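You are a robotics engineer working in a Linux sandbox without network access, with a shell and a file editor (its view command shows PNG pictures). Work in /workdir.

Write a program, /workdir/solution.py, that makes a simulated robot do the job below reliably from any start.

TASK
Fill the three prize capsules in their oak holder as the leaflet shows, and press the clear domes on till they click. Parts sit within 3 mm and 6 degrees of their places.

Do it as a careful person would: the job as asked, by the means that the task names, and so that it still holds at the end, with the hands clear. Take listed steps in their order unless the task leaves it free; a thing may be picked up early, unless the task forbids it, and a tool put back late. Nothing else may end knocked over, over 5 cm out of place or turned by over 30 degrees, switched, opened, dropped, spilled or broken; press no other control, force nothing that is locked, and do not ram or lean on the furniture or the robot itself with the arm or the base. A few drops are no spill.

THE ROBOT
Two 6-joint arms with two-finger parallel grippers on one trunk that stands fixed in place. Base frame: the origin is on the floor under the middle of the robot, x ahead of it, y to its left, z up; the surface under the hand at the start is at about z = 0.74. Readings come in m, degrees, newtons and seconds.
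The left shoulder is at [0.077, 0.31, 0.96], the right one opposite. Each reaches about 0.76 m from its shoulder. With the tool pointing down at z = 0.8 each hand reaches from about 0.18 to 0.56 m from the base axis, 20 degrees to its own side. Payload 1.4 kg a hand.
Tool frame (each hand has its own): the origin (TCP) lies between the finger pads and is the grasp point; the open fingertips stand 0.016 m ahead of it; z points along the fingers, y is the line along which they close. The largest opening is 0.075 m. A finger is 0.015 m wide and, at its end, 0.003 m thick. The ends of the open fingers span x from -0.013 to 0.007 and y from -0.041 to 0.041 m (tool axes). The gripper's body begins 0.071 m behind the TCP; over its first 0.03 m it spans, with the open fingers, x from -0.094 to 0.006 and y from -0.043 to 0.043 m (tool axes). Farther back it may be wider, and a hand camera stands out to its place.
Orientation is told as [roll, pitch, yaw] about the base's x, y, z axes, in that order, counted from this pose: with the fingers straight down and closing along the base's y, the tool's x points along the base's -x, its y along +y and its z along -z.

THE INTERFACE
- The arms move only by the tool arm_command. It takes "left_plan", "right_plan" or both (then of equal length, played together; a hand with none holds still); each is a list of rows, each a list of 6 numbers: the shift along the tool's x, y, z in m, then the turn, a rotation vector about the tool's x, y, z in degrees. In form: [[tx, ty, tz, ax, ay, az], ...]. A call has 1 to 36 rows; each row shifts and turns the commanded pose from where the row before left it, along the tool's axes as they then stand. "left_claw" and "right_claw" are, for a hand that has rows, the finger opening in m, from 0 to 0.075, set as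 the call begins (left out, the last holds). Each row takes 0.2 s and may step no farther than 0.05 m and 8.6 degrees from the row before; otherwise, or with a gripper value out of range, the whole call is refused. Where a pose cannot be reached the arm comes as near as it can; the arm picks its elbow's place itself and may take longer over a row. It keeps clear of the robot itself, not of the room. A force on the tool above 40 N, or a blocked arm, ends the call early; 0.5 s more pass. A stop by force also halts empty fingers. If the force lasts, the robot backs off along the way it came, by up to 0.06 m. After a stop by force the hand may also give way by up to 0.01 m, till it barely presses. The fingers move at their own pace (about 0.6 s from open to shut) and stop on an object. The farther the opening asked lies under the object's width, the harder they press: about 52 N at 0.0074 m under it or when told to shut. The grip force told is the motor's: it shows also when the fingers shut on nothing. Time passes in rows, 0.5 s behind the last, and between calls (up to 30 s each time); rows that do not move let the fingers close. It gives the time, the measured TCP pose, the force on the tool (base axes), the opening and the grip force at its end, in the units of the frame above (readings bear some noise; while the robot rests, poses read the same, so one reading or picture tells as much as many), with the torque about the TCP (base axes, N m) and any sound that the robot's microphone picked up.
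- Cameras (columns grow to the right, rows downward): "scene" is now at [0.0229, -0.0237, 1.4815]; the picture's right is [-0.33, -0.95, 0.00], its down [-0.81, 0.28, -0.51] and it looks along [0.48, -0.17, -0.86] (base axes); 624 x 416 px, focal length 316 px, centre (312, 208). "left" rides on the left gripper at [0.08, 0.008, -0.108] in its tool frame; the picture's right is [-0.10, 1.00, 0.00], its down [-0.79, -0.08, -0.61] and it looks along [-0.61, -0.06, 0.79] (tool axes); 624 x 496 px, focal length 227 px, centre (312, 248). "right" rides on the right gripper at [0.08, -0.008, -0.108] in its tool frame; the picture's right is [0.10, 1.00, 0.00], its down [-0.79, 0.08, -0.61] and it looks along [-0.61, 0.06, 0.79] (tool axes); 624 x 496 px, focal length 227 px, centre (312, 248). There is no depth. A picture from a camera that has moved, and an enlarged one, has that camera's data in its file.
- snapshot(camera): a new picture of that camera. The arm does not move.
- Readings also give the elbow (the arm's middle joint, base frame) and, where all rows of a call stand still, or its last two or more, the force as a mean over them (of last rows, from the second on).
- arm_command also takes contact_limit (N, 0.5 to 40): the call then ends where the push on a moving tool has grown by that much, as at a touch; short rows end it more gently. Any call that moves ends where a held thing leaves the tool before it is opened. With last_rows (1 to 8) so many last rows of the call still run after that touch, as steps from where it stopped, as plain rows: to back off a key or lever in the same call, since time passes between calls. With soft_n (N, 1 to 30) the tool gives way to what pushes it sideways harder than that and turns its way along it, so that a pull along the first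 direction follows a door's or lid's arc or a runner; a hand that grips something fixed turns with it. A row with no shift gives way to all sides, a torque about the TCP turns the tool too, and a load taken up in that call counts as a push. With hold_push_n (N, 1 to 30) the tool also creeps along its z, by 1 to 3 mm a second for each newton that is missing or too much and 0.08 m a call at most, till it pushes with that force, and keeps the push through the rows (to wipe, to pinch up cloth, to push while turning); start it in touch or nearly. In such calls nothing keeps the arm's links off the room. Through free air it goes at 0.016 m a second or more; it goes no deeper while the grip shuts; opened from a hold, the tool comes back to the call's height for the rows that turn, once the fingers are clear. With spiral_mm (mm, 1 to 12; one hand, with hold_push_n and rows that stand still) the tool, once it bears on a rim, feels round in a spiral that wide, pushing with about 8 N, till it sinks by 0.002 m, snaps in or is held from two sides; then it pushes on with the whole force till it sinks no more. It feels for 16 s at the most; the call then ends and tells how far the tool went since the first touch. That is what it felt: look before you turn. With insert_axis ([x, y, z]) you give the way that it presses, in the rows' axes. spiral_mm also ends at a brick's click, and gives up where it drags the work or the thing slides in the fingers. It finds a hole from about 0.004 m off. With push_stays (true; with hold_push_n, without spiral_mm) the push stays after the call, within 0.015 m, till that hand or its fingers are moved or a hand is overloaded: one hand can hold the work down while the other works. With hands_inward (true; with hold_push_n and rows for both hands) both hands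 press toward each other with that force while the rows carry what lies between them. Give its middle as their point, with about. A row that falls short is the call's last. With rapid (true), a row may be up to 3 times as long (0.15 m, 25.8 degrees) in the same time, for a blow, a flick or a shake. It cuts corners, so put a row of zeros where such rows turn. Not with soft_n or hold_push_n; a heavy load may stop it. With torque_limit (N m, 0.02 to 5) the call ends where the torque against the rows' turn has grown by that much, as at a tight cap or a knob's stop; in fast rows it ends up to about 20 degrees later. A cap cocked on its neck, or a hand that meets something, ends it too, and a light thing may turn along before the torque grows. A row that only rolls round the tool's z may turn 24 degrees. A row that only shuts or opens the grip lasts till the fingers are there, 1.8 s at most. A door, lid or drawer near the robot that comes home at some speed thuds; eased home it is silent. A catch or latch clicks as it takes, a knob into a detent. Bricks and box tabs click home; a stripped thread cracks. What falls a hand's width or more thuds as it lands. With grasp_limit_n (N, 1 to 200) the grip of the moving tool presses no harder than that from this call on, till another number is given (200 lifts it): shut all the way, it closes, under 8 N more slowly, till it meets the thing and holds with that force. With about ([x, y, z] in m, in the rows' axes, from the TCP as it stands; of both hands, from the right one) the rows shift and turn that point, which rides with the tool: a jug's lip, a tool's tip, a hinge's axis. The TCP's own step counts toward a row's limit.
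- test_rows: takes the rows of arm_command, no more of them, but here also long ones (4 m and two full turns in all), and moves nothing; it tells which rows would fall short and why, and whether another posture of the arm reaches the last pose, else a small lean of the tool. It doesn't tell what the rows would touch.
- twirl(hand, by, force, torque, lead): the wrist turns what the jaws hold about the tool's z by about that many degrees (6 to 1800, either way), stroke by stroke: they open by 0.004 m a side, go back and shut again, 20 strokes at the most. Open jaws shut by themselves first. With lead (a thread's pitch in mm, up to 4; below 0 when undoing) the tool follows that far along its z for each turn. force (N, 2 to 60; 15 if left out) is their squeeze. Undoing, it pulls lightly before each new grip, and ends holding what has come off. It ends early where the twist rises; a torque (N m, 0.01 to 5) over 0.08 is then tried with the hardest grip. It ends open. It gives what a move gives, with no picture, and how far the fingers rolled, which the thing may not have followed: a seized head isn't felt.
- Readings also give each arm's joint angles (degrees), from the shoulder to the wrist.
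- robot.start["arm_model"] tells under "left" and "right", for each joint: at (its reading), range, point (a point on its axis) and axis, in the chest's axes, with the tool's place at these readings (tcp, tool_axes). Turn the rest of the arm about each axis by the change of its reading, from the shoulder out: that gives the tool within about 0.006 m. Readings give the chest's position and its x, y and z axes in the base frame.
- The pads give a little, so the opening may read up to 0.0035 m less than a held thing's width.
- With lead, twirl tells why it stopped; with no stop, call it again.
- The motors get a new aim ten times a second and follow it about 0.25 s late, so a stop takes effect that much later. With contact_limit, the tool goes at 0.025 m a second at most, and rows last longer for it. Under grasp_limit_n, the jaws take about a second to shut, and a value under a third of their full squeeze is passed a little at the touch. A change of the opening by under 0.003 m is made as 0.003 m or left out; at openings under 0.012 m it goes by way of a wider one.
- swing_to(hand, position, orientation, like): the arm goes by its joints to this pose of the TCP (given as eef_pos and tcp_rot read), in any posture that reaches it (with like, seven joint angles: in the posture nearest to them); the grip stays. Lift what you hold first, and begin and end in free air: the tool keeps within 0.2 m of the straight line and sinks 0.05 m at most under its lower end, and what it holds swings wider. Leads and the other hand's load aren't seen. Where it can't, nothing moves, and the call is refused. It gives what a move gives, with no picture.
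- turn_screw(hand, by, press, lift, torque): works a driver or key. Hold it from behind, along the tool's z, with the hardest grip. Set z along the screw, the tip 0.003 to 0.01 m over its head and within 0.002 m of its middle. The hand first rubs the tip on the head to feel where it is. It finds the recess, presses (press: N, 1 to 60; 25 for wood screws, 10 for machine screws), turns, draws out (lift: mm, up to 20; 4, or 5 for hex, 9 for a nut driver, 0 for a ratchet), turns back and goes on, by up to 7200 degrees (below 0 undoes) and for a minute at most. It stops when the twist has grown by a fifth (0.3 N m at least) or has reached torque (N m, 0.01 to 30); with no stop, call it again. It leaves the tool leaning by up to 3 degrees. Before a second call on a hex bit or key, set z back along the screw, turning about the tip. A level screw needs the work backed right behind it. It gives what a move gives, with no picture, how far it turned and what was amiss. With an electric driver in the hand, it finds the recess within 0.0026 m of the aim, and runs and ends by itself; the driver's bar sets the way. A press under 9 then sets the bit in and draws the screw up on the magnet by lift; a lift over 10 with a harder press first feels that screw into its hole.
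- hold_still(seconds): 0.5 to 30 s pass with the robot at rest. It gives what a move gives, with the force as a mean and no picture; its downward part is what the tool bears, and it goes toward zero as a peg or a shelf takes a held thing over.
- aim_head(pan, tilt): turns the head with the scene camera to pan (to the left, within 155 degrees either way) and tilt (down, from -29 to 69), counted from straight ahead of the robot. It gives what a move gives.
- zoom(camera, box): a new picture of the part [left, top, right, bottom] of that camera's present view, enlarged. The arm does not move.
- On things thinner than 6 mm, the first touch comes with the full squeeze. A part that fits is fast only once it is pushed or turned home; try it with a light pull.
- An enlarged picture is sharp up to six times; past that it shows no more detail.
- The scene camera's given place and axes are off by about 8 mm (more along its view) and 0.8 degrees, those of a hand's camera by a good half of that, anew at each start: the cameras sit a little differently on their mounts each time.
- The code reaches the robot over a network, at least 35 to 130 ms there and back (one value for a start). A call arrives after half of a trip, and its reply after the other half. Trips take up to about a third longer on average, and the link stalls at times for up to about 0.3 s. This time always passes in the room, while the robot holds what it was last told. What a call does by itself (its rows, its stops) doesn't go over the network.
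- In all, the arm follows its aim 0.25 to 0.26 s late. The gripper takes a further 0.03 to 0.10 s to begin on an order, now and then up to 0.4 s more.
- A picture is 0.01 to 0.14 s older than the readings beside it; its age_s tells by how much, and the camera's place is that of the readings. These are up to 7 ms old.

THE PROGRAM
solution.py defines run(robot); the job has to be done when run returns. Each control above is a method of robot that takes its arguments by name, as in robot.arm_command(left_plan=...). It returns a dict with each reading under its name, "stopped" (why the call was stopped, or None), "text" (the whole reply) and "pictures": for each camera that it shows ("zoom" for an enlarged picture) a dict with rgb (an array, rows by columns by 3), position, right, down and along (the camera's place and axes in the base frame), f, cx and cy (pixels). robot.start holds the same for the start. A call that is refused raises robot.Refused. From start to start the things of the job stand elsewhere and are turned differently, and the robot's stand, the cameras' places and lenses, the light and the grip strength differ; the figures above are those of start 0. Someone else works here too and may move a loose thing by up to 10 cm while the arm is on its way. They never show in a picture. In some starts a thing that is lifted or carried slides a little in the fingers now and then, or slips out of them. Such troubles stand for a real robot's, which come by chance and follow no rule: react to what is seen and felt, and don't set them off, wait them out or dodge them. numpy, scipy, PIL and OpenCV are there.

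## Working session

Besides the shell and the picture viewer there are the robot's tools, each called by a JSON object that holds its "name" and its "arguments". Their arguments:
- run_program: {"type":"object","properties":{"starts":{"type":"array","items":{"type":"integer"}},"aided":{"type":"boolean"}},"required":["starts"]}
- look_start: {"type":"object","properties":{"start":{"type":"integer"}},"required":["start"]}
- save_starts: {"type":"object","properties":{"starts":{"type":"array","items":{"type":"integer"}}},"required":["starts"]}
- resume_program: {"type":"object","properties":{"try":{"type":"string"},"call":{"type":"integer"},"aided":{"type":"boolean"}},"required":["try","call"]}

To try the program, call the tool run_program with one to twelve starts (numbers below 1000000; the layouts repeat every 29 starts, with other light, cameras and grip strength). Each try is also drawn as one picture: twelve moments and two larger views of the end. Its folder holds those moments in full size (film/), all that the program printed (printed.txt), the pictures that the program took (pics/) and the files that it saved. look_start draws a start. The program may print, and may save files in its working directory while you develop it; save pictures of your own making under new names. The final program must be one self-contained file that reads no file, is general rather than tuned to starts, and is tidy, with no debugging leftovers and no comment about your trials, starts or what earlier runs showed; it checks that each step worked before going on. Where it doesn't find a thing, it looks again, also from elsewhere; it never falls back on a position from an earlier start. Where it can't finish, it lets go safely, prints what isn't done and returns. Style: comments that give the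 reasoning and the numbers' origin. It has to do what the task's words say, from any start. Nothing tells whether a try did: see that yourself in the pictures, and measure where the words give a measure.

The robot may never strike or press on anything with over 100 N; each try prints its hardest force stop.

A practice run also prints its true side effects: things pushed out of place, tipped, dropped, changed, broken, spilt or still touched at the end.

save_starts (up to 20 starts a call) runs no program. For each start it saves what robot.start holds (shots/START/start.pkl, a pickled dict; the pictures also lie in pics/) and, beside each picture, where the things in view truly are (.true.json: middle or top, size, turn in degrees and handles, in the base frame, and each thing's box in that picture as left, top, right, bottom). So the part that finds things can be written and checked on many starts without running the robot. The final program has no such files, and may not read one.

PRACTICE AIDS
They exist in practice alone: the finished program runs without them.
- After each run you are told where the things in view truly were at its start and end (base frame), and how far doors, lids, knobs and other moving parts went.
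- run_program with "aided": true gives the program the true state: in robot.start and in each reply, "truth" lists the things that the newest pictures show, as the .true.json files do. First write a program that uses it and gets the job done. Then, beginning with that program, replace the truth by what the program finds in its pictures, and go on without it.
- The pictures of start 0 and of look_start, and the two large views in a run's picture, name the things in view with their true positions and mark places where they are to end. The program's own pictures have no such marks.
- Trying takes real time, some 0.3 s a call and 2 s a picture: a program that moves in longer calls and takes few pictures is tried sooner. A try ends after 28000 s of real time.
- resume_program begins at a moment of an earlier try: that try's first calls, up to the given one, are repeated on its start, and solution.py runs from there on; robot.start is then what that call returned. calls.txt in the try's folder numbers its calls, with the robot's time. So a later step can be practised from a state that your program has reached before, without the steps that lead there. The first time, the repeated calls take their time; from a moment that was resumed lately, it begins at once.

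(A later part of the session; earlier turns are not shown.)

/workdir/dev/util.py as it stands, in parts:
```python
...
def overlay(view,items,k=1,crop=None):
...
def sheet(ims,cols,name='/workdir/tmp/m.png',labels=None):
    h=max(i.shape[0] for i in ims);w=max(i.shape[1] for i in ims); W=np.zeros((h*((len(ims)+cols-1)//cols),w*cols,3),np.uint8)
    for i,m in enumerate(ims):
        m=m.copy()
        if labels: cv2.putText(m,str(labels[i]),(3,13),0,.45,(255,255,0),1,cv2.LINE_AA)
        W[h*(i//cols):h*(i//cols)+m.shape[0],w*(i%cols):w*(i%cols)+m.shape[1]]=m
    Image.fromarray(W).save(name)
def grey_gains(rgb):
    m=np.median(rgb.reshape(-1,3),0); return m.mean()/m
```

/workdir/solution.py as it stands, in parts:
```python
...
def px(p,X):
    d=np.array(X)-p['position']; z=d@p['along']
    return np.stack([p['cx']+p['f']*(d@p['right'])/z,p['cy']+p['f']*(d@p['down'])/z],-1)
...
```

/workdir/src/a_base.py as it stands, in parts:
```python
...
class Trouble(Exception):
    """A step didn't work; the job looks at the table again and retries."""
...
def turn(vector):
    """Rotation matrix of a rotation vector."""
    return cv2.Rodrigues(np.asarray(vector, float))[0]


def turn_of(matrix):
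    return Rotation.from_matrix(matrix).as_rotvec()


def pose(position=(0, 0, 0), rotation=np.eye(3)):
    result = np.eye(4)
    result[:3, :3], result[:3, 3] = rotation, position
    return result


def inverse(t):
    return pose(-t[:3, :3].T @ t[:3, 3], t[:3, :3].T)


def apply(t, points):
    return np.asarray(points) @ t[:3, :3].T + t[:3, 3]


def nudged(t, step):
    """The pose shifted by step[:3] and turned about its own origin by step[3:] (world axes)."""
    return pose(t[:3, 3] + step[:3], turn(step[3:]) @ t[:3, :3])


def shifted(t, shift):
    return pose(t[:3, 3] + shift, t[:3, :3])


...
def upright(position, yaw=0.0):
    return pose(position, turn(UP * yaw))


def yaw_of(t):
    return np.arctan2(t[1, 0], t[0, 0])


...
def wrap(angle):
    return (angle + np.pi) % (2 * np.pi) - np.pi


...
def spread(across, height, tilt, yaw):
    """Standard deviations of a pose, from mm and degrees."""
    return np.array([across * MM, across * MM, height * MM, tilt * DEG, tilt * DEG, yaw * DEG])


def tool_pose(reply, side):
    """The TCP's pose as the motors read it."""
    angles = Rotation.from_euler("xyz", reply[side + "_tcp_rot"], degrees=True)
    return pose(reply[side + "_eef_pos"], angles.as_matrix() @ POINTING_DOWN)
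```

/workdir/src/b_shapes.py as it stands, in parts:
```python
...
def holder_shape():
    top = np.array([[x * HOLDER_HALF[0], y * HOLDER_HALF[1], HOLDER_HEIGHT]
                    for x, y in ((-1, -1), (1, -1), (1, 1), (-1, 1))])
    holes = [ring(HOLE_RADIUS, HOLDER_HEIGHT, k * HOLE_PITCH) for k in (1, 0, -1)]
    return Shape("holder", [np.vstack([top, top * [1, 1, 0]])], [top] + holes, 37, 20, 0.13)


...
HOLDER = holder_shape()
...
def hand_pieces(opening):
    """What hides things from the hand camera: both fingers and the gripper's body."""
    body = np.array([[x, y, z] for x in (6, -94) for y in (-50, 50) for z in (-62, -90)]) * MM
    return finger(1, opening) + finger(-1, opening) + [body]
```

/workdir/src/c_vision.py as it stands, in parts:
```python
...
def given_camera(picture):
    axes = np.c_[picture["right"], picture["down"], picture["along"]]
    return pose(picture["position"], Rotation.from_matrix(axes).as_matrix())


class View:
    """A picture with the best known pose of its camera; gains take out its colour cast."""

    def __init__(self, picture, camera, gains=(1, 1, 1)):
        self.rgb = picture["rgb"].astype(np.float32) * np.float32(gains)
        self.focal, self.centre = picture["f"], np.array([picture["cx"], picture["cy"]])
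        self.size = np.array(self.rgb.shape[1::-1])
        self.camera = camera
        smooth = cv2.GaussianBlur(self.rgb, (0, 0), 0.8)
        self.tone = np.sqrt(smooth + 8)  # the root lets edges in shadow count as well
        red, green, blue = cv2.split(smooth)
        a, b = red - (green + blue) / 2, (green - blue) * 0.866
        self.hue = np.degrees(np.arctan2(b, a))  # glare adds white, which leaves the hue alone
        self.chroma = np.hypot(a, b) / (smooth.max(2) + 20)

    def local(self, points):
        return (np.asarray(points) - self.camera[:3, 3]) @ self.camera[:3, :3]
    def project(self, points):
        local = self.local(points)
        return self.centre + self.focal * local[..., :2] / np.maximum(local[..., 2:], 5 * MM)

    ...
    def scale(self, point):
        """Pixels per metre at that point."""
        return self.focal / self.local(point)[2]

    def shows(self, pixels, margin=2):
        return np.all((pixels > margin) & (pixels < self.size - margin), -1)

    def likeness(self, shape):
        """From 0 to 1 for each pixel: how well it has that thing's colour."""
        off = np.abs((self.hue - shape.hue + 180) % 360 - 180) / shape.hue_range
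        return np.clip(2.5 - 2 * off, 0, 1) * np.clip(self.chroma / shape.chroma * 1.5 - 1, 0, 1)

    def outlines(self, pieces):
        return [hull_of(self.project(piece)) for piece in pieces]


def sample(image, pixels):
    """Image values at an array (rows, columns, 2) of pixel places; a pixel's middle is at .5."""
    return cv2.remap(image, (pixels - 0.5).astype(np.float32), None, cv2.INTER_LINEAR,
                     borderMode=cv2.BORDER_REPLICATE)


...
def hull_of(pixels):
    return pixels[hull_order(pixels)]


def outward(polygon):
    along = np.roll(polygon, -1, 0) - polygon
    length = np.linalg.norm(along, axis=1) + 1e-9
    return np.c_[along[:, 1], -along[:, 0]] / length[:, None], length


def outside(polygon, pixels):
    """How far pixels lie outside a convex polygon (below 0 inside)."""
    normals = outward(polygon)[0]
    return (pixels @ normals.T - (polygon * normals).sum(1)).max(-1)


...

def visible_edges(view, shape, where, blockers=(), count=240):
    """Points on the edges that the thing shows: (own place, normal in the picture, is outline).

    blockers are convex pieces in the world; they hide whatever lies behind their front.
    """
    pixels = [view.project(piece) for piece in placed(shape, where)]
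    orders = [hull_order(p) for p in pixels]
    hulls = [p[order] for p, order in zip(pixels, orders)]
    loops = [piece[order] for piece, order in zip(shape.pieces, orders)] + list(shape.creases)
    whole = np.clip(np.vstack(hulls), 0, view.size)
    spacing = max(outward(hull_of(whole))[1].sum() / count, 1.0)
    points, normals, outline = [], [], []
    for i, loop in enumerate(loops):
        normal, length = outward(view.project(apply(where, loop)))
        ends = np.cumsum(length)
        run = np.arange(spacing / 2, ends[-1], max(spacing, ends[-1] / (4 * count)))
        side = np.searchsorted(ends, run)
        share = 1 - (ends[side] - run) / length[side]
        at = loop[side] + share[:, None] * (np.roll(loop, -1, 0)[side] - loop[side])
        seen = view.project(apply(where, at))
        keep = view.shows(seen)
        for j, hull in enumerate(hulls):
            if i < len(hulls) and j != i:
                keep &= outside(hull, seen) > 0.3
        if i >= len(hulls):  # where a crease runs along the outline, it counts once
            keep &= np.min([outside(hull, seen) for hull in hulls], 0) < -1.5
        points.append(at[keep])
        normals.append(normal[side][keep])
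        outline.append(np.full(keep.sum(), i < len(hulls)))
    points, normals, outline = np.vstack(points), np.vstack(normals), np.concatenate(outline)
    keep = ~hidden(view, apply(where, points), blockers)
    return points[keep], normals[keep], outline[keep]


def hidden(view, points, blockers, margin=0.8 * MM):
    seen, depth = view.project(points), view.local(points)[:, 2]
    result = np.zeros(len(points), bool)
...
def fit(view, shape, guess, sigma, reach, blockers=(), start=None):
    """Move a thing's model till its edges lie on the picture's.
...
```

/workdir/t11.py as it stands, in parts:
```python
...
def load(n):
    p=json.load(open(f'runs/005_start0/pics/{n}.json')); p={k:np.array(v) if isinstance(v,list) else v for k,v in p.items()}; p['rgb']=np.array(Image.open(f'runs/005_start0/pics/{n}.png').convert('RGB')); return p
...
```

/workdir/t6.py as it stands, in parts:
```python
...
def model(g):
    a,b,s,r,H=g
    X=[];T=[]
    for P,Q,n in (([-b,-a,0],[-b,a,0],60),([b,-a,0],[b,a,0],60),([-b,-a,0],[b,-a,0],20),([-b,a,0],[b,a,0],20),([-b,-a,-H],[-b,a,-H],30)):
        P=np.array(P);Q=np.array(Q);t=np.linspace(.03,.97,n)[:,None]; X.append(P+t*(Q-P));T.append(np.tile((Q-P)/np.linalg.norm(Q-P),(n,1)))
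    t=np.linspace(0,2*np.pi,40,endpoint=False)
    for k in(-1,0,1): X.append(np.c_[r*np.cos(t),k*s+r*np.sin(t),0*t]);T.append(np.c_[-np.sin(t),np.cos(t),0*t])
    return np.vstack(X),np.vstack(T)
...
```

View /workdir/tmp/m.png

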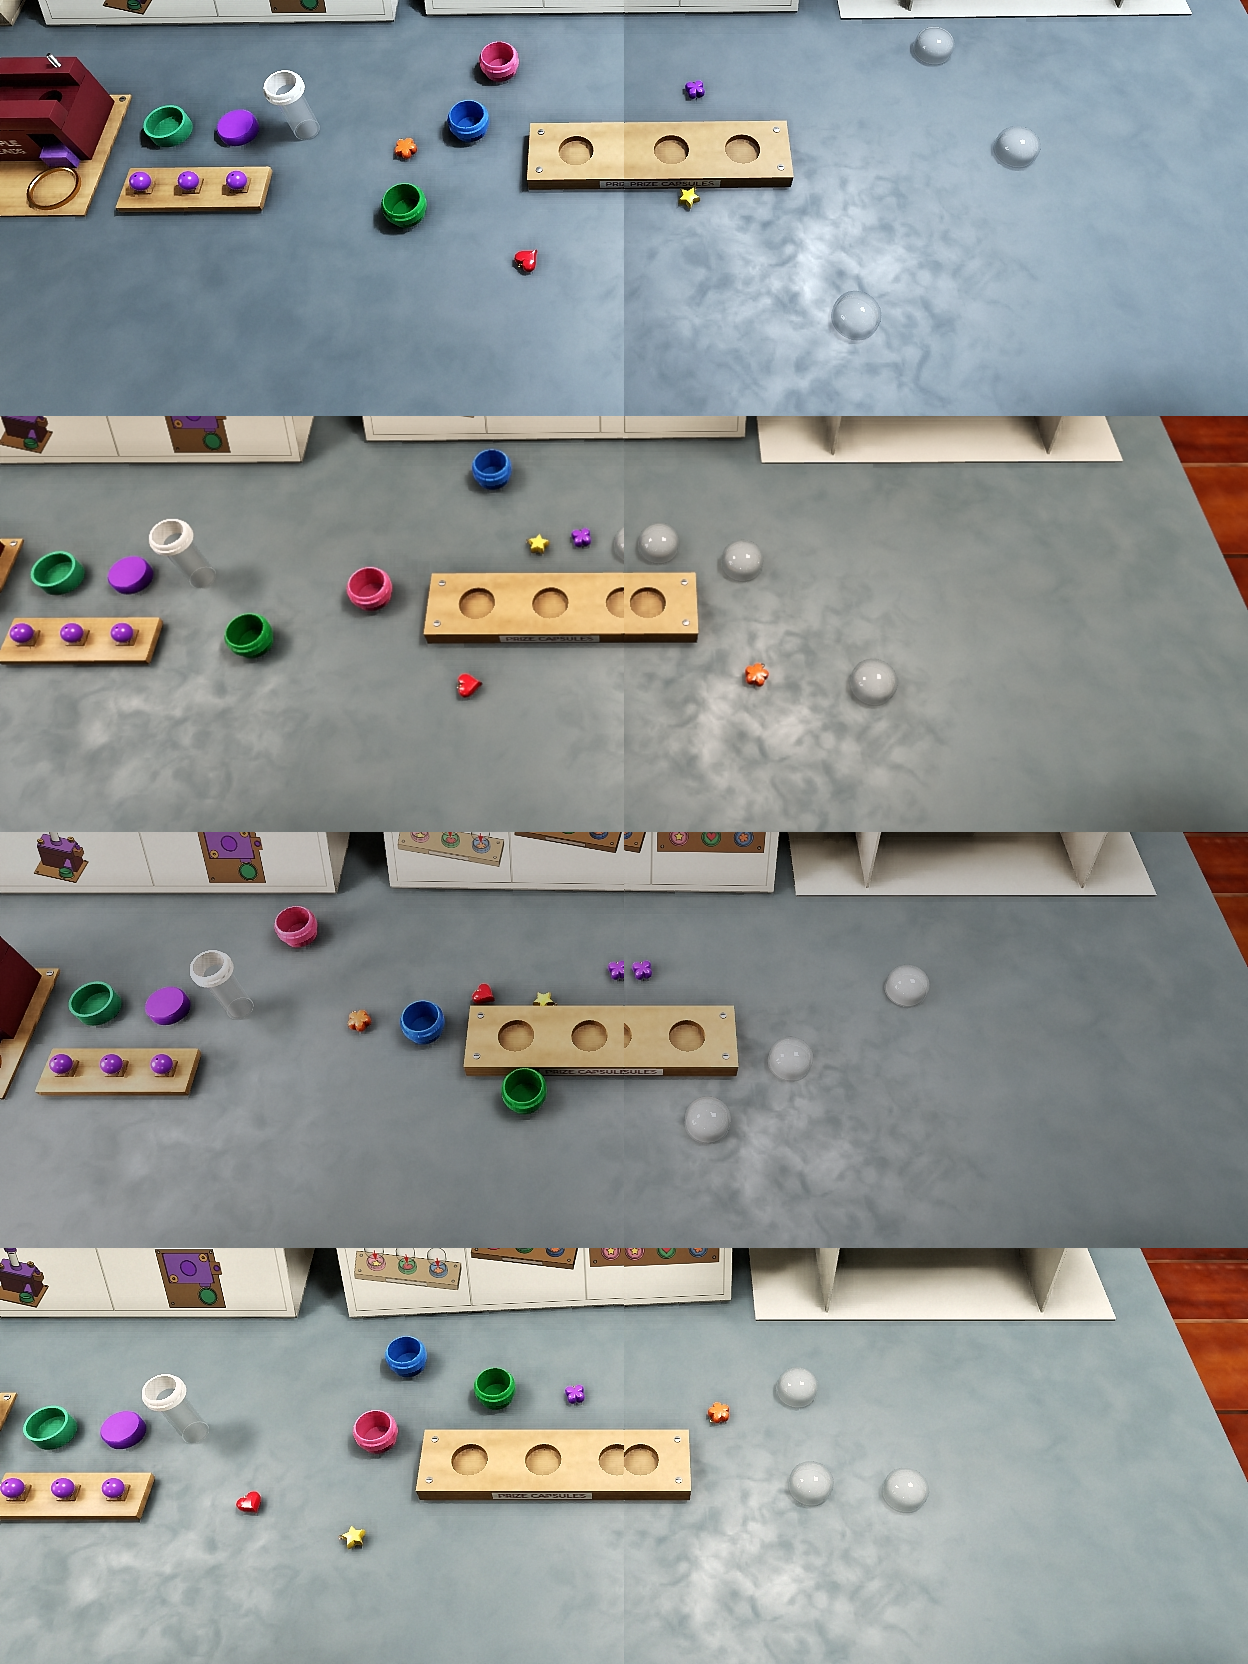

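```bash
cd /workdir && python3 - <<'E'
s=open('src/c_vision.py').read()
s=s.replace('''def visible_edges(view, shape, where, blockers=(), count=240):
    """Points on the edges that the thing shows: (own place, normal in the picture, is outline).

    blockers are convex pieces in the world; they hide whatever lies behind their front.
    """
''','''def edges_of(view, shape, where, count):
    """Points on the edges that the thing shows: (own place, normal in the picture, is outline)."""
''')
s=s.replace('''    whole = np.clip(np.vstack(hulls), 0, view.size)
    spacing = max(outward(hull_of(whole))[1].sum() / count, 1.0)
''','''    spacing = max(outward(hull_of(np.vstack(hulls)))[1].sum() / count, 1.0)
''')
s=s.replace('''        keep = view.shows(seen)
        for j, hull''','''        keep = np.ones(len(at), bool)
        for j, hull''')
s=s.replace('''    points, normals, outline = np.vstack(points), np.vstack(normals), np.concatenate(outline)
    keep = ~hidden(view, apply(where, points), blockers)
    return points[keep], normals[keep], outline[keep]


def hidden(view, points, blockers, margin=0.8 * MM):
''','''    return np.vstack(points), np.vstack(normals), np.concatenate(outline)


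def visible_edges(view, shape, where, blockers=(), count=240):
    points, normals, outline = edges_of(view, shape, where, count)
    world = apply(where, points)
    keep = view.shows(view.project(world)) & ~hidden(view, world, blockers)
    return points[keep], normals[keep], outline[keep]


def hidden(view, points, blockers, margin=0.8 * MM):
    """Which points lie behind the front of a blocker (a convex piece in the world)."""
''')
s+='''def search(view, shape, guess, reach, step, blockers=()):
    """Try the thing at every point of a level grid round the guess; gives the best (score, pose).

    The score, up to 1, is for edges that run the right way and, where the thing has a colour,
    for that colour just inside its outline and not outside.
    """
    ticks = np.arange(-reach, reach + step / 2, step)
    shifts = np.stack(np.meshgrid(ticks, ticks, [0.0]), -1).reshape(-1, 3)
    points, normals, outline = edges_of(view, shape, guess, 48)
    pixels = view.project(apply(guess, points) + shifts[:, None])
    slack = max(1.5, step * view.scale(guess[:3, 3]))
    known = sample(view.uncovered(blockers), pixels) * view.shows(pixels)
    doubled = np.c_[normals[:, 0] ** 2 - normals[:, 1] ** 2, 2 * normals[:, 0] * normals[:, 1]]
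    merit = (sample(view.grain(slack), pixels) * doubled).sum(-1)
    if shape.hue is not None:
        colour = view.likeness(shape)
        inner, outer = (sample(colour, pixels + k * slack * normals) for k in (-1.5, 1.5))
        merit = np.where(outline, 0.3 * merit + 0.7 * (inner - outer), merit)
    scores = (merit * known).sum(1) / np.maximum(known.sum(1), 0.6 * len(points))
    return scores.max(), shifted(guess, shifts[scores.argmax()])


'''
s=s.replace('''        self.chroma = np.hypot(a, b) / (smooth.max(2) + 20)
''','''        self.chroma = np.hypot(a, b) / (smooth.max(2) + 20)
        self.grains, self.colours = {}, {}
''')
s=s.replace('''        off = np.abs((self.hue - shape.hue + 180) % 360 - 180) / shape.hue_range
        return np.clip(2.5 - 2 * off, 0, 1) * np.clip(self.chroma / shape.chroma * 1.5 - 1, 0, 1)

    def outlines(self, pieces):
        return [hull_of(self.project(piece)) for piece in pieces]
''','''        if shape not in self.colours:
            off = np.abs((self.hue - shape.hue + 180) % 360 - 180) / shape.hue_range
            strong = np.clip(self.chroma / shape.chroma * 1.5 - 1, 0, 1)
            self.colours[shape] = np.clip(2.5 - 2 * off, 0, 1) * strong
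        return self.colours[shape]

    def grain(self, width):
        """The way that edges run, as cosine and sine of twice their angle; faint ones count too."""
        width = round(width)
        if width not in self.grains:
            grey = cv2.GaussianBlur(self.tone.mean(2), (0, 0), 0.35 * width)
            down, right = np.gradient(grey)
            field = np.dstack([right ** 2 - down ** 2, 2 * right * down])
            self.grains[width] = field / (right ** 2 + down ** 2 + (0.12 / width) ** 2)[..., None]
        return self.grains[width]

    def uncovered(self, pieces):
        """1 where none of these convex pieces covers the picture, else 0."""
        mask = np.ones(self.rgb.shape[:2], np.float32)
        for piece in pieces:
            cv2.fillConvexPoly(mask, np.int32(hull_of(self.project(piece))), 0)
        return mask
''')
open('src/c_vision.py','w').write(s)
E
cat > t16.py <<'E'
exec(open('dev/util.py').read())
L=pickle.load(open('runs/006_start0/log.pkl','rb'))
st=pickle.load(open('shots/0/start.pkl','rb'))
H=upright([.51,-.035,TABLE]); U=np.array([MM]*3+[DEG]*3)
ims=[];lab=[]
for e in L[1:45]:
    h,_,p=e; M=inverse(tool_pose(st,h))@given_camera(st['pictures'][h])
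    C=given_camera(p); v=View(p,C,grey_gains(p['rgb'][:200])); T=C@inverse(M)
    bl=[apply(T,x) for x in hand_pieces(.075)]
    t0=time.time(); s,g=search(v,HOLDER,H,.048,.004,bl)
    f=fit(v,HOLDER,g,spread(20,20,4,4),.012,bl)
    print(h,round(s,2),round(f.support,2),f.count,gap(H,f.where)/U,round(time.time()-t0,2))
    ims.append(overlay(v,[(HOLDER,f.where,bl)])[:400]); lab.append(round(f.support,2))
o=np.argsort(lab); sheet([ims[i] for i in o[[0,1,2,3,20,40]]],2,labels=[lab[i] for i in o[[0,1,2,3,20,40]]])
E
python3 t16.py
```

```text
left 0.64 0.48 450 [ 1.03 -1.71  3.69 -0.66 -2.12 -0.34] 0.05
left 0.53 0.97 463 [-2.08 -2.75 11.44 -1.4  -2.18 -1.73] 0.04
left 0.69 0.95 450 [-5.61 -8.5  12.63 -1.87 -2.19 -2.03] 0.04
left 0.72 0.73 312 [-4.39 -7.49 11.98 -1.27 -2.53 -1.09] 0.04
left 0.65 0.58 458 [ 0.73 -3.22  8.29 -0.92 -7.14 -1.03] 0.05
left 0.62 0.76 461 [-2.89 -1.6  11.56 -0.94 -4.63 -1.38] 0.04
left 0.58 0.78 475 [-0.23 -0.61 12.79 -1.47 -1.93 -1.88] 0.04
left 0.58 0.94 298 [-3.15  0.47  8.96 -0.95 -2.27 -1.45] 0.04
left 0.64 0.92 422 [-4.77 -4.06 13.02 -1.38 -2.27 -1.98] 0.04
left 0.64 0.85 480 [-2.56 -0.23 10.43 -0.9  -2.42 -1.57] 0.04
left 0.65 0.92 443 [-6.29 -9.54 12.05 -2.07 -2.27 -2.17] 0.04
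left 0.51 0.44 462 [ 12.19 -13.8   10.42   5.38  -0.2    1.6 ] 0.04
left 0.68 0.74 484 [-18.18   9.57  -2.35   0.04  -0.13  -1.56] 0.04
left 0.66 0.69 433 [-4.45 -6.85 12.52 -1.87 -4.19 -1.6 ] 0.04
left 0.63 0.46 484 [  8.46  -3.07 -13.52  -1.96   3.09  -2.16] 0.04
left 0.48 0.47 394 [  4.3   -0.88 -19.32  -2.1    0.26  -1.96] 0.04
left 0.59 0.96 448 [-3.8  -2.53 12.29 -1.15 -2.25 -1.87] 0.04
left 0.54 0.92 465 [-1.69 -6.47 11.13 -1.67 -2.06 -1.87] 0.04
left 0.58 0.9 396 [-3.05 -6.66 10.86 -2.24 -2.24 -2.14] 0.04
left 0.62 0.95 361 [ 2.45 -6.92 12.16 -1.89 -2.04 -1.55] 0.04
left 0.82 0.73 431 [-12.99   4.36   0.82  -0.51  -3.24  -1.46] 0.04
left 0.61 0.9 458 [-3.01 -3.45 12.62 -1.3  -2.43 -1.67] 0.04
right 0.47 0.74 132 [-5.05 38.59 11.98  2.58  2.3  -1.3 ] 0.04
right 0.65 0.91 258 [-5.61  9.6  14.85  2.74  2.05 -1.26] 0.04
right 0.52 1.0 213 [-6.74 14.86 13.72  2.74  1.42 -1.03] 0.04
right 0.5 0.58 464 [-1.81 10.91 14.82  2.98 -2.4  -1.21] 0.04
right 0.7 0.72 272 [-6.03  5.97  8.84  3.37 -2.17 -0.33] 0.04
right 0.55 0.54 191 [-2.23 11.84  7.02  4.83  0.25  0.56] 0.04
right 0.52 0.98 456 [-3.92  9.88 13.6   2.6   1.35 -1.66] 0.04
right 0.27 0.47 179 [ 6.82 12.61  3.85  1.7   0.13 -2.25] 0.05
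right 0.41 0.35 455 [0.12 3.63 4.22 6.47 0.7  2.35] 0.05
right 0.57 0.95 428 [-5.42 10.1  13.95  2.8   0.55 -1.54] 0.04
right 0.47 0.72 464 [-4.09  8.35 18.15  3.76  1.63 -1.15] 0.04
right 0.57 0.89 460 [-8.85 14.25 11.04  2.76  0.95 -1.47] 0.04
right 0.59 0.96 416 [-4.92  9.77 12.9   2.62  1.27 -1.69] 0.04
right 0.46 0.41 382 [ 1.58 47.64  6.72 -3.36 -0.93 -3.86] 0.05
right 0.6 0.61 457 [-4.31 10.35 14.12  2.87 -1.98 -0.85] 0.04
right 0.8 0.85 307 [-10.11   9.3   13.64   3.18   2.54  -0.7 ] 0.04
right 0.45 0.79 462 [-3.93 12.06 13.89  2.74 -1.1  -1.41] 0.04
right 0.65 0.93 256 [-8.23 13.26 11.26  2.94  1.27 -1.09] 0.05
right 0.58 0.67 363 [-12.79  10.69  15.01   2.95   2.71  -0.97] 0.04
right 0.52 0.93 459 [-10.1   14.96  11.36   2.75   0.79  -1.49] 0.04
right 0.51 0.67 415 [-12.01   7.29  17.38   2.98   3.16  -1.22] 0.04
right 0.47 0.98 463 [-5.73 12.91 13.92  2.65  1.16 -1.57] 0.04
```

View /workdir/tmp/m.png

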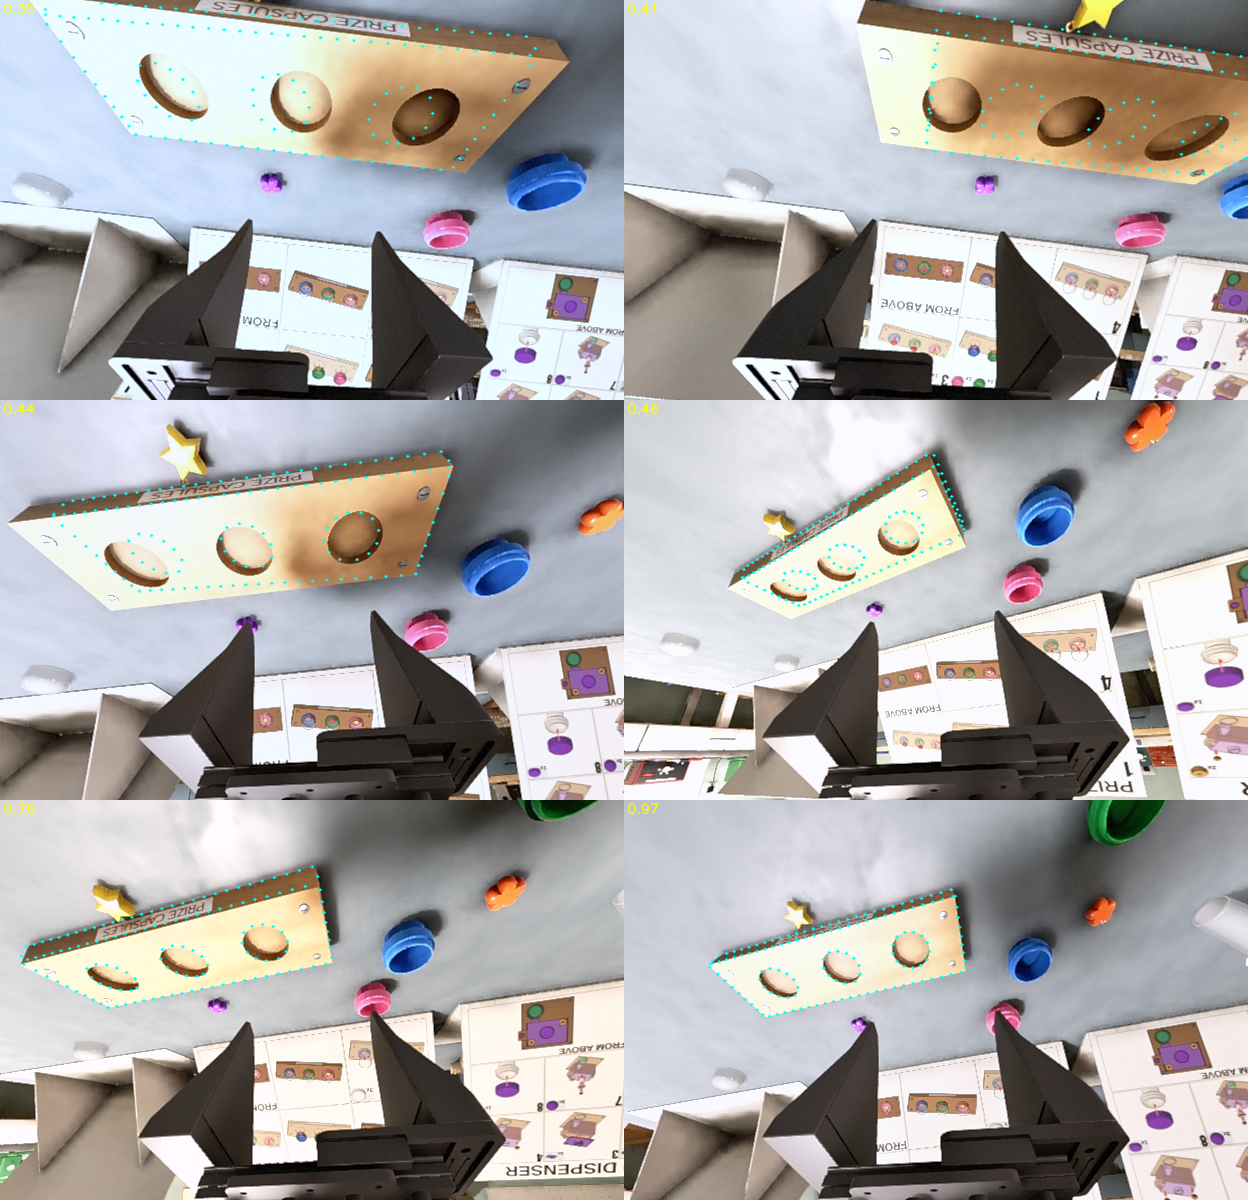

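```bash
cd /workdir && cat > t16.py <<'E'
exec(open('dev/util.py').read())
L=pickle.load(open('runs/006_start0/log.pkl','rb'))
st=pickle.load(open('shots/0/start.pkl','rb'))
H=upright([.51,-.035,TABLE]); U=np.array([MM]*3+[DEG]*3)
ims=[];lab=[]; HOLDER.hue=None
for e in L[1:45]:
    h,_,p=e; M=inverse(tool_pose(st,h))@given_camera(st['pictures'][h])
    C=given_camera(p); v=View(p,C,grey_gains(p['rgb'][:200])); T=C@inverse(M)
    bl=[apply(T,x) for x in hand_pieces(.075)]
    t0=time.time(); fs=[]
    for dz in (-.02,-.01,0,.01,.02):
      for yaw in (-3,0,3):
        s,g=search(v,HOLDER,nudged(H,np.array([0,0,dz,0,0,yaw*DEG])),.04,.004,bl); fs.append((s,g))
    fs.sort(key=lambda a:-a[0])
    F=[fit(v,HOLDER,g,spread(20,20,4,4),.006,bl) for s,g in fs[:5]]; f=max(F,key=lambda f:f.support)
    print(h,round(fs[0][0],2),np.round([x.support for x in F],2),f.count,gap(H,f.where)/U,round(time.time()-t0,2))
    ims.append(overlay(v,[(HOLDER,f.where,bl)])[:400]); lab.append(round(f.support,2))
o=np.argsort(lab); sheet([ims[i] for i in o[[0,1,2,3]]],2,labels=[lab[i] for i in o[[0,1,2,3]]])
E
python3 t16.py
```

```text
left 0.76 [0.84 0.69 0.84 0.55 0.84] 448 [-2.82 -6.1  11.12 -2.01 -2.12 -1.61] 0.18
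left 0.8 [0.55 0.97 0.97 0.72 0.68] 463 [-2.09 -2.75 11.47 -1.4  -2.16 -1.73] 0.17
left 0.86 [0.94 0.94 0.94 0.94 0.54] 450 [-5.62 -8.48 12.65 -1.87 -2.19 -2.04] 0.17
left 0.86 [0.97 0.97 0.97 0.71 0.56] 319 [-2.78 -8.02 10.52 -2.   -1.87 -2.01] 0.19
left 0.82 [0.78 0.78 0.84 0.78 0.84] 455 [-3.83 -3.72 12.83 -1.27 -2.49 -1.52] 0.17
left 0.79 [0.77 0.86 0.76 0.86 0.6 ] 460 [-2.13 -1.72 11.63 -1.19 -2.75 -1.64] 0.17
left 0.79 [0.87 0.71 0.76 0.87 0.72] 478 [ 0.13 -2.   12.03 -1.34 -2.5  -1.81] 0.16
left 0.89 [0.93 0.94 0.93 0.54 0.53] 299 [-3.14  0.47  8.95 -0.95 -2.27 -1.45] 0.18
left 0.73 [0.92 0.92 0.92 0.92 0.9 ] 422 [-4.75 -4.06 13.02 -1.37 -2.29 -1.97] 0.15
left 0.78 [0.85 0.58 0.85 0.64 0.49] 480 [-2.56 -0.23 10.43 -0.9  -2.42 -1.57] 0.18
left 0.76 [0.92 0.92 0.92 0.92 0.58] 443 [-6.29 -9.55 12.05 -2.07 -2.27 -2.17] 0.16
left 0.66 [0.87 0.86 0.56 0.52 0.4 ] 463 [  8.18 -14.3   23.59  -2.92  -4.08  -1.88] 0.19
left 0.69 [0.81 0.81 0.62 0.48 0.6 ] 483 [-17.5    8.58  -3.13  -0.12  -0.6   -1.73] 0.17
left 0.79 [0.73 0.9  0.73 0.76 0.89] 436 [-3.17 -6.88 12.28 -2.11 -2.55 -2.01] 0.17
left 0.77 [0.92 0.92 0.74 0.93 0.92] 489 [-1.28 -0.26 12.06 -0.93 -2.75 -1.54] 0.16
left 0.72 [0.61 0.98 0.98 0.6  0.98] 404 [-1.95 -1.83  9.02 -1.06 -1.9  -1.68] 0.18
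left 0.72 [0.76 0.96 0.76 0.96 0.38] 449 [-3.81 -2.54 12.3  -1.14 -2.22 -1.86] 0.18
left 0.81 [0.92 0.92 0.38 0.92 0.74] 465 [-1.69 -6.46 11.14 -1.67 -2.08 -1.87] 0.18
left 0.76 [0.91 0.91 0.57 0.91 0.65] 397 [-3.   -6.62 10.84 -2.3  -2.16 -2.21] 0.17
left 0.8 [0.98 0.72 0.74 0.98 0.73] 361 [ 2.4  -6.92 12.19 -1.89 -1.96 -1.57] 0.17
left 0.86 [0.89 0.89 0.76 0.76 0.89] 432 [-12.03   4.29   0.77  -0.68  -1.49  -1.76] 0.15
left 0.86 [0.89 0.88 0.89 0.88 0.79] 458 [-3.01 -3.45 12.64 -1.29 -2.44 -1.66] 0.17
right 0.45 [0.73 0.75 0.72 0.59 0.37] 107 [ -3.99  33.09 -21.77   0.88   3.24  -1.53] 0.16
right 0.85 [0.98 0.78 0.98 0.78 0.98] 261 [-5.54  9.98 14.67  2.67  1.75 -1.3 ] 0.16
right 0.57 [0.99 1.   0.63 0.99 0.46] 213 [-6.75 14.84 13.77  2.73  1.44 -1.04] 0.18
right 0.73 [0.86 0.86 0.46 0.56 0.42] 462 [-1.77 11.01 15.4   2.63  0.67 -1.61] 0.17
right 0.78 [0.68 0.9  0.9  0.71 0.49] 284 [-7.48 10.36 11.69  2.82  1.5  -0.77] 0.18
right 0.56 [0.36 0.6  0.35 0.57 0.32] 251 [ -1.15  36.7  -19.39   1.32   5.28  -1.36] 0.18
right 0.65 [0.98 0.99 0.99 0.99 0.44] 456 [-3.9   9.88 13.58  2.61  1.33 -1.66] 0.17
right 0.37 [1.   0.48 0.4  0.5  0.31] 143 [-1.4  14.3  14.21  2.95  0.12 -1.31] 0.17
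right 0.66 [0.91 0.45 0.42 0.91 0.51] 403 [-5.89 16.02 11.56  2.85  0.7  -1.12] 0.19
right 0.78 [0.96 0.95 0.53 0.95 0.95] 429 [-5.38 10.12 13.92  2.72  0.75 -1.64] 0.16
right 0.83 [0.92 0.91 0.53 0.48 0.34] 464 [-2.76 12.67 15.72  2.59  0.72 -1.66] 0.17
right 0.87 [0.9  0.55 0.89 0.89 0.88] 460 [-8.86 14.25 11.06  2.77  0.95 -1.46] 0.17
right 0.73 [0.96 0.96 0.61 0.52 0.54] 416 [-4.9   9.76 12.87  2.62  1.27 -1.71] 0.17
right 0.72 [0.89 0.77 0.47 0.45 0.89] 388 [-2.59 12.58 14.2   2.96  0.49 -1.08] 0.19
right 0.75 [0.77 0.81 0.56 0.52 0.51] 454 [-3.14 10.76 14.11  3.12 -0.11 -0.6 ] 0.17
right 0.86 [0.99 0.99 0.99 0.99 0.99] 313 [-9.39 11.37 12.27  2.75  1.65 -0.96] 0.16
right 0.68 [0.88 0.88 0.88 0.41 0.45] 463 [-3.89 12.03 14.14  2.67  0.72 -1.54] 0.16
right 0.77 [0.93 0.93 0.69 0.58 0.46] 256 [-8.23 13.25 11.24  2.94  1.26 -1.09] 0.17
right 0.82 [0.9  0.9  0.9  0.9  0.91] 370 [-9.44 13.68 11.09  3.07  1.01 -0.95] 0.16
right 0.88 [0.93 0.93 0.93 0.93 0.46] 459 [-10.13  14.94  11.37   2.75   0.81  -1.49] 0.16
right 0.76 [0.86 0.86 0.87 0.39 0.65] 427 [-7.   11.82 12.04  3.06  0.84 -1.26] 0.16
right 0.77 [0.98 0.98 0.57 0.98 0.37] 463 [-5.73 12.91 13.92  2.64  1.16 -1.57] 0.16
```

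```bash
cd /workdir && cat > src/d_arm.py <<'E'
# ---------------------------------------------------------------- arms

JOINTS = [0, 1, 3, 4, 5, 6]  # the third of the seven readings belongs to no joint


class Chain:
    """An arm's kinematics as robot.start gives them; works on many poses at once."""

    def __init__(self, model, chest):
        self.zero, self.limits = np.radians(model["at"])[JOINTS], np.radians(model["range"])[JOINTS]
        self.points = np.array(model["point"])[JOINTS] + chest
        self.axes = np.array(model["axis"])[JOINTS]
        self.axes /= np.linalg.norm(self.axes, axis=1)[:, None]
        axes = Rotation.from_matrix(np.transpose(model["tool_axes"])).as_matrix()
        self.tool = pose(np.array(model["tcp"]) + chest, axes)
        self.twists = np.zeros((6, 4, 4))
        for twist, axis, point in zip(self.twists, self.axes, self.points):
            twist[:3, :3], twist[:3, 3] = np.cross(np.eye(3), axis), np.cross(point, axis)

    def forward(self, joints):
        """Tool poses (n, 4, 4) and their Jacobians (n, 6, 6)."""
        frames = np.tile(np.eye(4), (len(joints), 1, 1))
        axes, points = np.zeros((2, len(joints), 6, 3))
        for j, twist in enumerate(self.twists):
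            axes[:, j] = frames[:, :3, :3] @ self.axes[j]
            points[:, j] = frames[:, :3, :3] @ self.points[j] + frames[:, :3, 3]
            angle = (joints[:, j] - self.zero[j])[:, None, None]
            frames = frames @ (np.eye(4) + np.sin(angle) * twist + (1 - np.cos(angle)) * (twist @ twist))
        tools = frames @ self.tool
        levers = np.cross(axes, tools[:, None, :3, 3] - points)
        return tools, np.concatenate([levers, axes], 2).transpose(0, 2, 1)

    def solve(self, targets, joints=None):
        """Joint angles for the poses, elbow up, and which poses they do reach."""
        if joints is None:
            azimuth = self.azimuth(targets)
            joints = np.tile(np.radians([0, 30, 90, 40, 90, 0]), (len(targets), 1))
            joints[:, 0], joints[:, 5] = -azimuth, wrap(heading_of(targets) - azimuth)
        for _ in range(25):
            tools, jacobians = self.forward(joints)
            turns = turn_of(targets[:, :3, :3] @ tools[:, :3, :3].transpose(0, 2, 1))
            miss = np.c_[targets[:, :3, 3] - tools[:, :3, 3], turns]
            if np.abs(miss).max() < 1e-5:
                break
            across = jacobians.transpose(0, 2, 1)
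            step = np.linalg.solve(across @ jacobians + 2e-5 * np.eye(6), across @ miss[..., None])[..., 0]
            joints = joints + step / np.maximum(1, np.abs(step).max(1, keepdims=True) / 0.4)
        return joints, np.abs(miss).max(1) < 0.3 * MM

    def azimuth(self, poses):
        return np.arctan2(poses[..., 1, 3] - self.points[0, 1], poses[..., 0, 3] - self.points[0, 0])


def heading_of(tools):
    """Where the hand faces: 0 when it closes along y with its camera on the robot's side."""
    return np.arctan2(-tools[..., 0, 1], tools[..., 1, 1])


def hand_axes(heading, lean):
    """The tool's axes with the fingertips leaning forward, away from the camera's side."""
    return turn(UP * heading) @ turn([0, -lean, 0]) @ POINTING_DOWN


class Arm:
    """One arm with its camera. All poses that go in and out are true ones, as far as known.

    errors holds what the readings miss: the base's pose (6), each joint's offset (6), each
    joint's give under the hand's weight (6) and the camera's pose on the hand (6).
    """

    # What the task leads one to expect of these errors.
    EXPECTED = np.r_[spread(12, 6, 0.5, 1.5), np.full(6, 2 * DEG), np.full(6, 2 * DEG),
                     spread(5, 5, 0.5, 0.5)]

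    def __init__(self, robot, side):
        self.robot, self.side = robot, side
        self.chain = Chain(robot.start["arm_model"][side], np.array(robot.start["chest position"]))
        picture = robot.start["pictures"][side]
        self.lens = picture["f"], np.array([picture["cx"], picture["cy"]])
        self.mount = inverse(tool_pose(robot.start, side)) @ given_camera(picture)
        self.errors, self.sightings, self.gains = np.zeros(24), [], np.ones(3)
        self.parked = False
        self.note(robot.start)

    def note(self, reply):
        self.reply = reply
        self.reading, self.width = tool_pose(reply, self.side), reply[self.side + "_grip_width"]
        coarse = np.radians(reply[self.side + "_joint angles"])[None, JOINTS]
        self.joints = self.chain.solve(self.reading[None], coarse)[0][0]  # the pose has more digits
        return reply

    # ---- the error model

    def bent(self, joints, errors):
        """What is to be added to the joints' readings; a Jacobian's z row is the weight's lever."""
        return errors[6:12] + errors[12:18] * self.chain.forward(joints)[1][:, 2]

    def base(self, errors):
        foot = pose(self.chain.points[0])
        return nudged(foot, errors[:6]) @ inverse(foot)

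    def tools_at(self, joints, errors):
        return self.base(errors) @ self.chain.forward(joints + self.bent(joints, errors))[0]

    def joints_for(self, tools):
        """The readings at which the tool truly has these poses, and which can be had."""
        true, reached = self.chain.solve(inverse(self.base(self.errors)) @ tools)
        return true - self.bent(true - self.bent(true, self.errors), self.errors), reached

    def ease(self, tools):
        """For each pose, how far the joints stay from their stops (below 0: out of reach)."""
        joints, reached = self.joints_for(tools)
        room = np.minimum(joints - self.chain.limits[:, 0], self.chain.limits[:, 1] - joints)
        room[:, 2] -= 14 * DEG  # an arm that is all but straight can't be steered along its length
        return np.where(reached, room.min(1), -1.0)

    @property
    def tool(self):
        return self.tools_at(self.joints[None], self.errors)[0]

    @property
    def camera(self):
        return self.tool @ nudged(self.mount, self.errors[18:])

    def learn(self, view, found, true_place, on_hand=False):
        """Refit the errors, now that a thing of known place (on_hand: in tool axes) was seen."""
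        # Backlash, which the model leaves out, is some 0.7 mm and 0.15 degrees at the holder.
        slack = spread(0.1, 0.1, 0.3, 0.3) if on_hand else spread(0.7, 0.7, 0.15, 0.15)
        doubt = np.linalg.inv(found.information + 1e-3 * np.eye(6)) + np.diag(slack ** 2)
        weights = np.linalg.inv(np.linalg.cholesky(doubt))
        self.sightings.append((self.joints, inverse(view.camera) @ found.where, true_place, weights, on_hand))
        joints, seen, places, weights, on_hand = map(np.array, zip(*self.sightings))

        def misses(scaled):
            errors = scaled * self.EXPECTED
            tools = np.where(on_hand[:, None, None], np.eye(4), self.tools_at(joints, errors))
            poses = tools @ nudged(self.mount, errors[18:]) @ seen
            turns = turn_of(poses[:, :3, :3] @ places[:, :3, :3].transpose(0, 2, 1))
            miss = np.c_[poses[:, :3, 3] - places[:, :3, 3], turns]
            return np.r_[(weights @ miss[..., None]).ravel(), scaled]

        best = least_squares(misses, self.errors / self.EXPECTED, loss="soft_l1", f_scale=3, xtol=1e-4)
        self.errors = best.x * self.EXPECTED

    # ---- pictures

    def picture(self, points=None):
        """A picture, enlarged to just hold these points; that also exposes it for them."""
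        if points is None:
            return self.robot.snapshot(camera=self.side)["pictures"][self.side]
        return enlarged(self.robot, self.side, self.camera, *self.lens, points)

    def look(self, points=None):
        return View(self.picture(points), self.camera, self.gains)

    def blockers(self):
        return [apply(self.tool, piece) for piece in hand_pieces(self.width)]

    # ---- moves

    def send(self, rows, **options):
        self.parked = False
        if "claw" in options:
            options[self.side + "_claw"] = float(np.clip(options.pop("claw"), 0, 0.075))
        options[self.side + "_plan"] = [[float(value) for value in row] for row in rows]
        return self.note(self.robot.arm_command(**options))

    def rest(self, rows=2, **options):
        return self.send(np.zeros((rows, 6)), **options)

    def follow(self, readings, rest=2, **options):
        """Go through these poses (as read). The arm creeps on for 0.5 s, hence rows of rest."""
        rows = []
        for before, after in zip([self.reading] + readings, readings):
            step = inverse(before) @ after
            rows.append(np.r_[step[:3, 3], np.degrees(turn_of(step[:3, :3]))])
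        rows += [np.zeros(6)] * rest
        for first in range(0, len(rows), 36):
            if self.send(rows[first:first + 36], **options)["stopped"]:
                break
        return self.reply["stopped"]

    def reading_for(self, tool):
        return self.chain.forward(self.joints_for(tool[None])[0])[0][0]

    def line(self, tool, pace=20 * MM, **options):
        """Straight to the pose, by pace a row; gives why it was stopped, if it was."""
        way = gap(self.reading, self.reading_for(tool))
        count = int(max(np.linalg.norm(way[:3]) / pace, np.linalg.norm(way[3:]) / (6 * DEG))) + 1
        return self.follow([nudged(self.reading, way * (k + 1) / count) for k in range(count)], **options)

    def sweep(self, tool, pace=30 * MM, **options):
        """To the pose in an arc round the arm's base, which keeps both reach and wrist in range."""
        ends = []
        for end in (self.reading, self.reading_for(tool)):
            azimuth, heading = self.chain.azimuth(end), heading_of(end)
            radius = np.linalg.norm(end[:2, 3] - self.chain.points[0, :2])
            leaning = turn_of(turn(-UP * heading) @ end[:3, :3] @ POINTING_DOWN)
            ends.append(np.r_[radius, end[2, 3], azimuth, wrap(heading - azimuth), leaning])
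        way = ends[1] - ends[0]
        length = np.linalg.norm([way[0], way[1], way[2] * max(ends[0][0], ends[1][0])])
        turning = np.linalg.norm(np.r_[way[2] + way[3], way[4:]])
        count = int(1.5 * max(length / pace, turning / (7 * DEG))) + 1
        poses = []
        for share in np.linspace(0, 1, count + 1)[1:]:
            radius, z, azimuth, wrist, *leaning = ends[0] + way * share ** 2 * (3 - 2 * share)
            position = self.chain.points[0, :2] + radius * np.array([np.cos(azimuth), np.sin(azimuth)])
            poses.append(pose([*position, z], turn(UP * (azimuth + wrist)) @ turn(leaning) @ POINTING_DOWN))
        return self.follow(poses, **options)

    def settle(self, tool, within=0.5 * MM, tries=6):
        """Friction leaves the tool short of its aim, so what is left is commanded again."""
        for _ in range(tries):
            miss = gap(self.tool, tool)
            if np.linalg.norm(miss[:3]) < within and np.linalg.norm(miss[3:]) < within / 0.07:
                return
            if self.line(tool):
                raise Trouble("the %s arm met something" % self.side)

    def park(self):
        """High up at the robot's side, out of the head camera's way and the other arm's."""
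        if not self.parked:
            position = [0.22, 0.52 if self.side == "left" else -0.52, 1.0]
            self.note(self.robot.swing_to(hand=self.side, position=position, orientation=[0, 0, 0]))
            self.parked = True


E
python3 - <<'E'
s=open('/workdir/src/c_vision.py').read()
s=s.replace('''class View:
''','''def enlarged(robot, name, camera, focal, centre, points):
    """A picture of that camera which just holds the points, enlarged six times at the most."""
    local = apply(inverse(camera), points)
    pixels = np.clip(centre + focal * local[:, :2] / np.maximum(local[:, 2:], 5 * MM), 0, 2 * centre)
    low, high = pixels.min(0), pixels.max(0)
    half = centre * np.clip(((high - low) / 2 / centre).max(), 1 / 6, 1)
    middle = np.clip((low + high) / 2, half, 2 * centre - half)
    box = [float(value) for value in (*(middle - half), *(middle + half))]
    return robot.zoom(camera=name, box=box)["pictures"]["zoom"]


def around(shape, where, margin):
    """Corners of a box that holds the thing with a margin."""
    low, high = shape.points.min(0) - margin, shape.points.max(0) + margin
    return apply(where, np.stack(np.meshgrid(*zip(low, high)), -1).reshape(-1, 3))


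def white_balance(picture):
    """Gains that make the table, which fills most of the picture, grey."""
    table = np.median(picture["rgb"].reshape(-1, 3), 0)
    return table.mean() / table


class View:
''',1)
open('/workdir/src/c_vision.py','w').write(s)
s=open('/workdir/src/b_shapes.py').read()
s=s.replace("[top] + holes, 37, 20, 0.13)","[top] + holes)")
open('/workdir/src/b_shapes.py','w').write(s)
E
cat > dev/build.sh <<'E'
#!/bin/bash
# usage: dev/build.sh [extra files]
cd /workdir; cat src/[a-z]_*.py "$@" > solution.py; python3 -c "import ast;ast.parse(open('solution.py').read())"
E
chmod +x dev/build.sh
cat > dev/ex5.py <<'E'
import pickle,time
U=np.array([MM]*3+[DEG]*3)
np.set_printoptions(linewidth=200,suppress=True,precision=2)
def hunt(view,guess,reach,bl=()):
    fs=[search(view,HOLDER,nudged(guess,np.array([0,0,dz,0,0,yaw*DEG])),reach,.004,bl) for dz in (-.02,-.01,0,.01,.02) for yaw in (-3,0,3)]
    fs.sort(key=lambda a:-a[0])
    return max((fit(view,HOLDER,g,spread(30,30,6,6),.006,bl) for s,g in fs[:8]),key=lambda f:f.support)
def views(arm,H,n):
    rng=np.random.default_rng(0); T=[]
    for _ in range(600):
        heading=arm.chain.azimuth(H)+rng.uniform(-50,50)*DEG
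        T.append(pose(H[:3,3]+rng.uniform([-.12,-.1,.12],[.05,.1,.2]),hand_axes(heading,rng.uniform(0,35)*DEG)))
    T=np.array(T); f,c=arm.lens
    loc=np.array([apply(inverse(t@arm.mount),apply(H,HOLDER.points)) for t in T]); px=c+f*loc[...,:2]/loc[...,2:]
    ok=(arm.ease(T)>10*DEG)&(px.min(1)>30).all(1)&(px.max(1)<[594,215]).all(1)
    T=T[ok]; q=arm.joints_for(T)[0]; print('cands',len(T))
    ch=[np.argmin(np.linalg.norm(q-q.mean(0),axis=1))]
    while len(ch)<n: ch.append(np.linalg.norm((q[:,None]-q[ch])*[2,2,1,1,1,.6],axis=2).min(1).argmax())
    return T[ch]
def run(robot):
    A={h:Arm(robot,h) for h in('left','right')}; LOG={'start':robot.start}
    for a in A.values(): a.park()
    robot.aim_head(pan=0,tilt=58); robot.hold_still(seconds=.5)
    r=robot.snapshot(camera='scene'); p=r['pictures']['scene']; LOG['wide']=p; LOG['truth']=r['truth']
    b=[t for t in r['truth'] if 'butter' in t['name']][0]['centre']
    H=upright([b[0]-.091,b[1]+.025,TABLE]); C=given_camera(p)
    z=enlarged(robot,'scene',C,p['f'],np.array([p['cx'],p['cy']]),around(HOLDER,H,.04)); LOG['hz']=z
    f=hunt(View(z,C),H,.04); print('scene',f.support,gap(H,f.where)/U); H=upright([*f.where[:2,3],TABLE],yaw_of(f.where)); LOG['H']=H
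    for h,a in A.items():
        LOG[h]=[];LOG[h+'f']=[]
        for i,T in enumerate(views(a,H,8)):
            a.sweep(T); miss=gap(a.tool,T)/U
            z=a.picture(around(HOLDER,H,.03 if i==0 else .01)); v=View(z,a.camera)
            f=hunt(v,H,.04,a.blockers()) if i==0 else fit(v,HOLDER,H,spread(30,30,6,6),.005,a.blockers())
            print(h,i,'miss',miss,round(f.support,2),gap(H,f.where)/U,a.reply[h+'_force']); LOG[h].append((a.reply,z,v.camera,f.where))
            if f.support>.8: a.learn(v,f,H)
            if i==0:
                for w in (.075,.044,.022,0,.075):
                    a.rest(5,claw=w); LOG[h+'f'].append((a.reply,a.picture(apply(a.tool,np.array([[.006,y*(w/2+.016),zz] for y in(-1,1) for zz in (-.02,.025)])))))
        print(a.errors[:6]/U,a.errors[6:18]/DEG,a.errors[18:]/U)
        a.park()
    pickle.dump(LOG,open('log.pkl','wb'))
E
dev/build.sh dev/ex5.py
```

```text
(no output)
```

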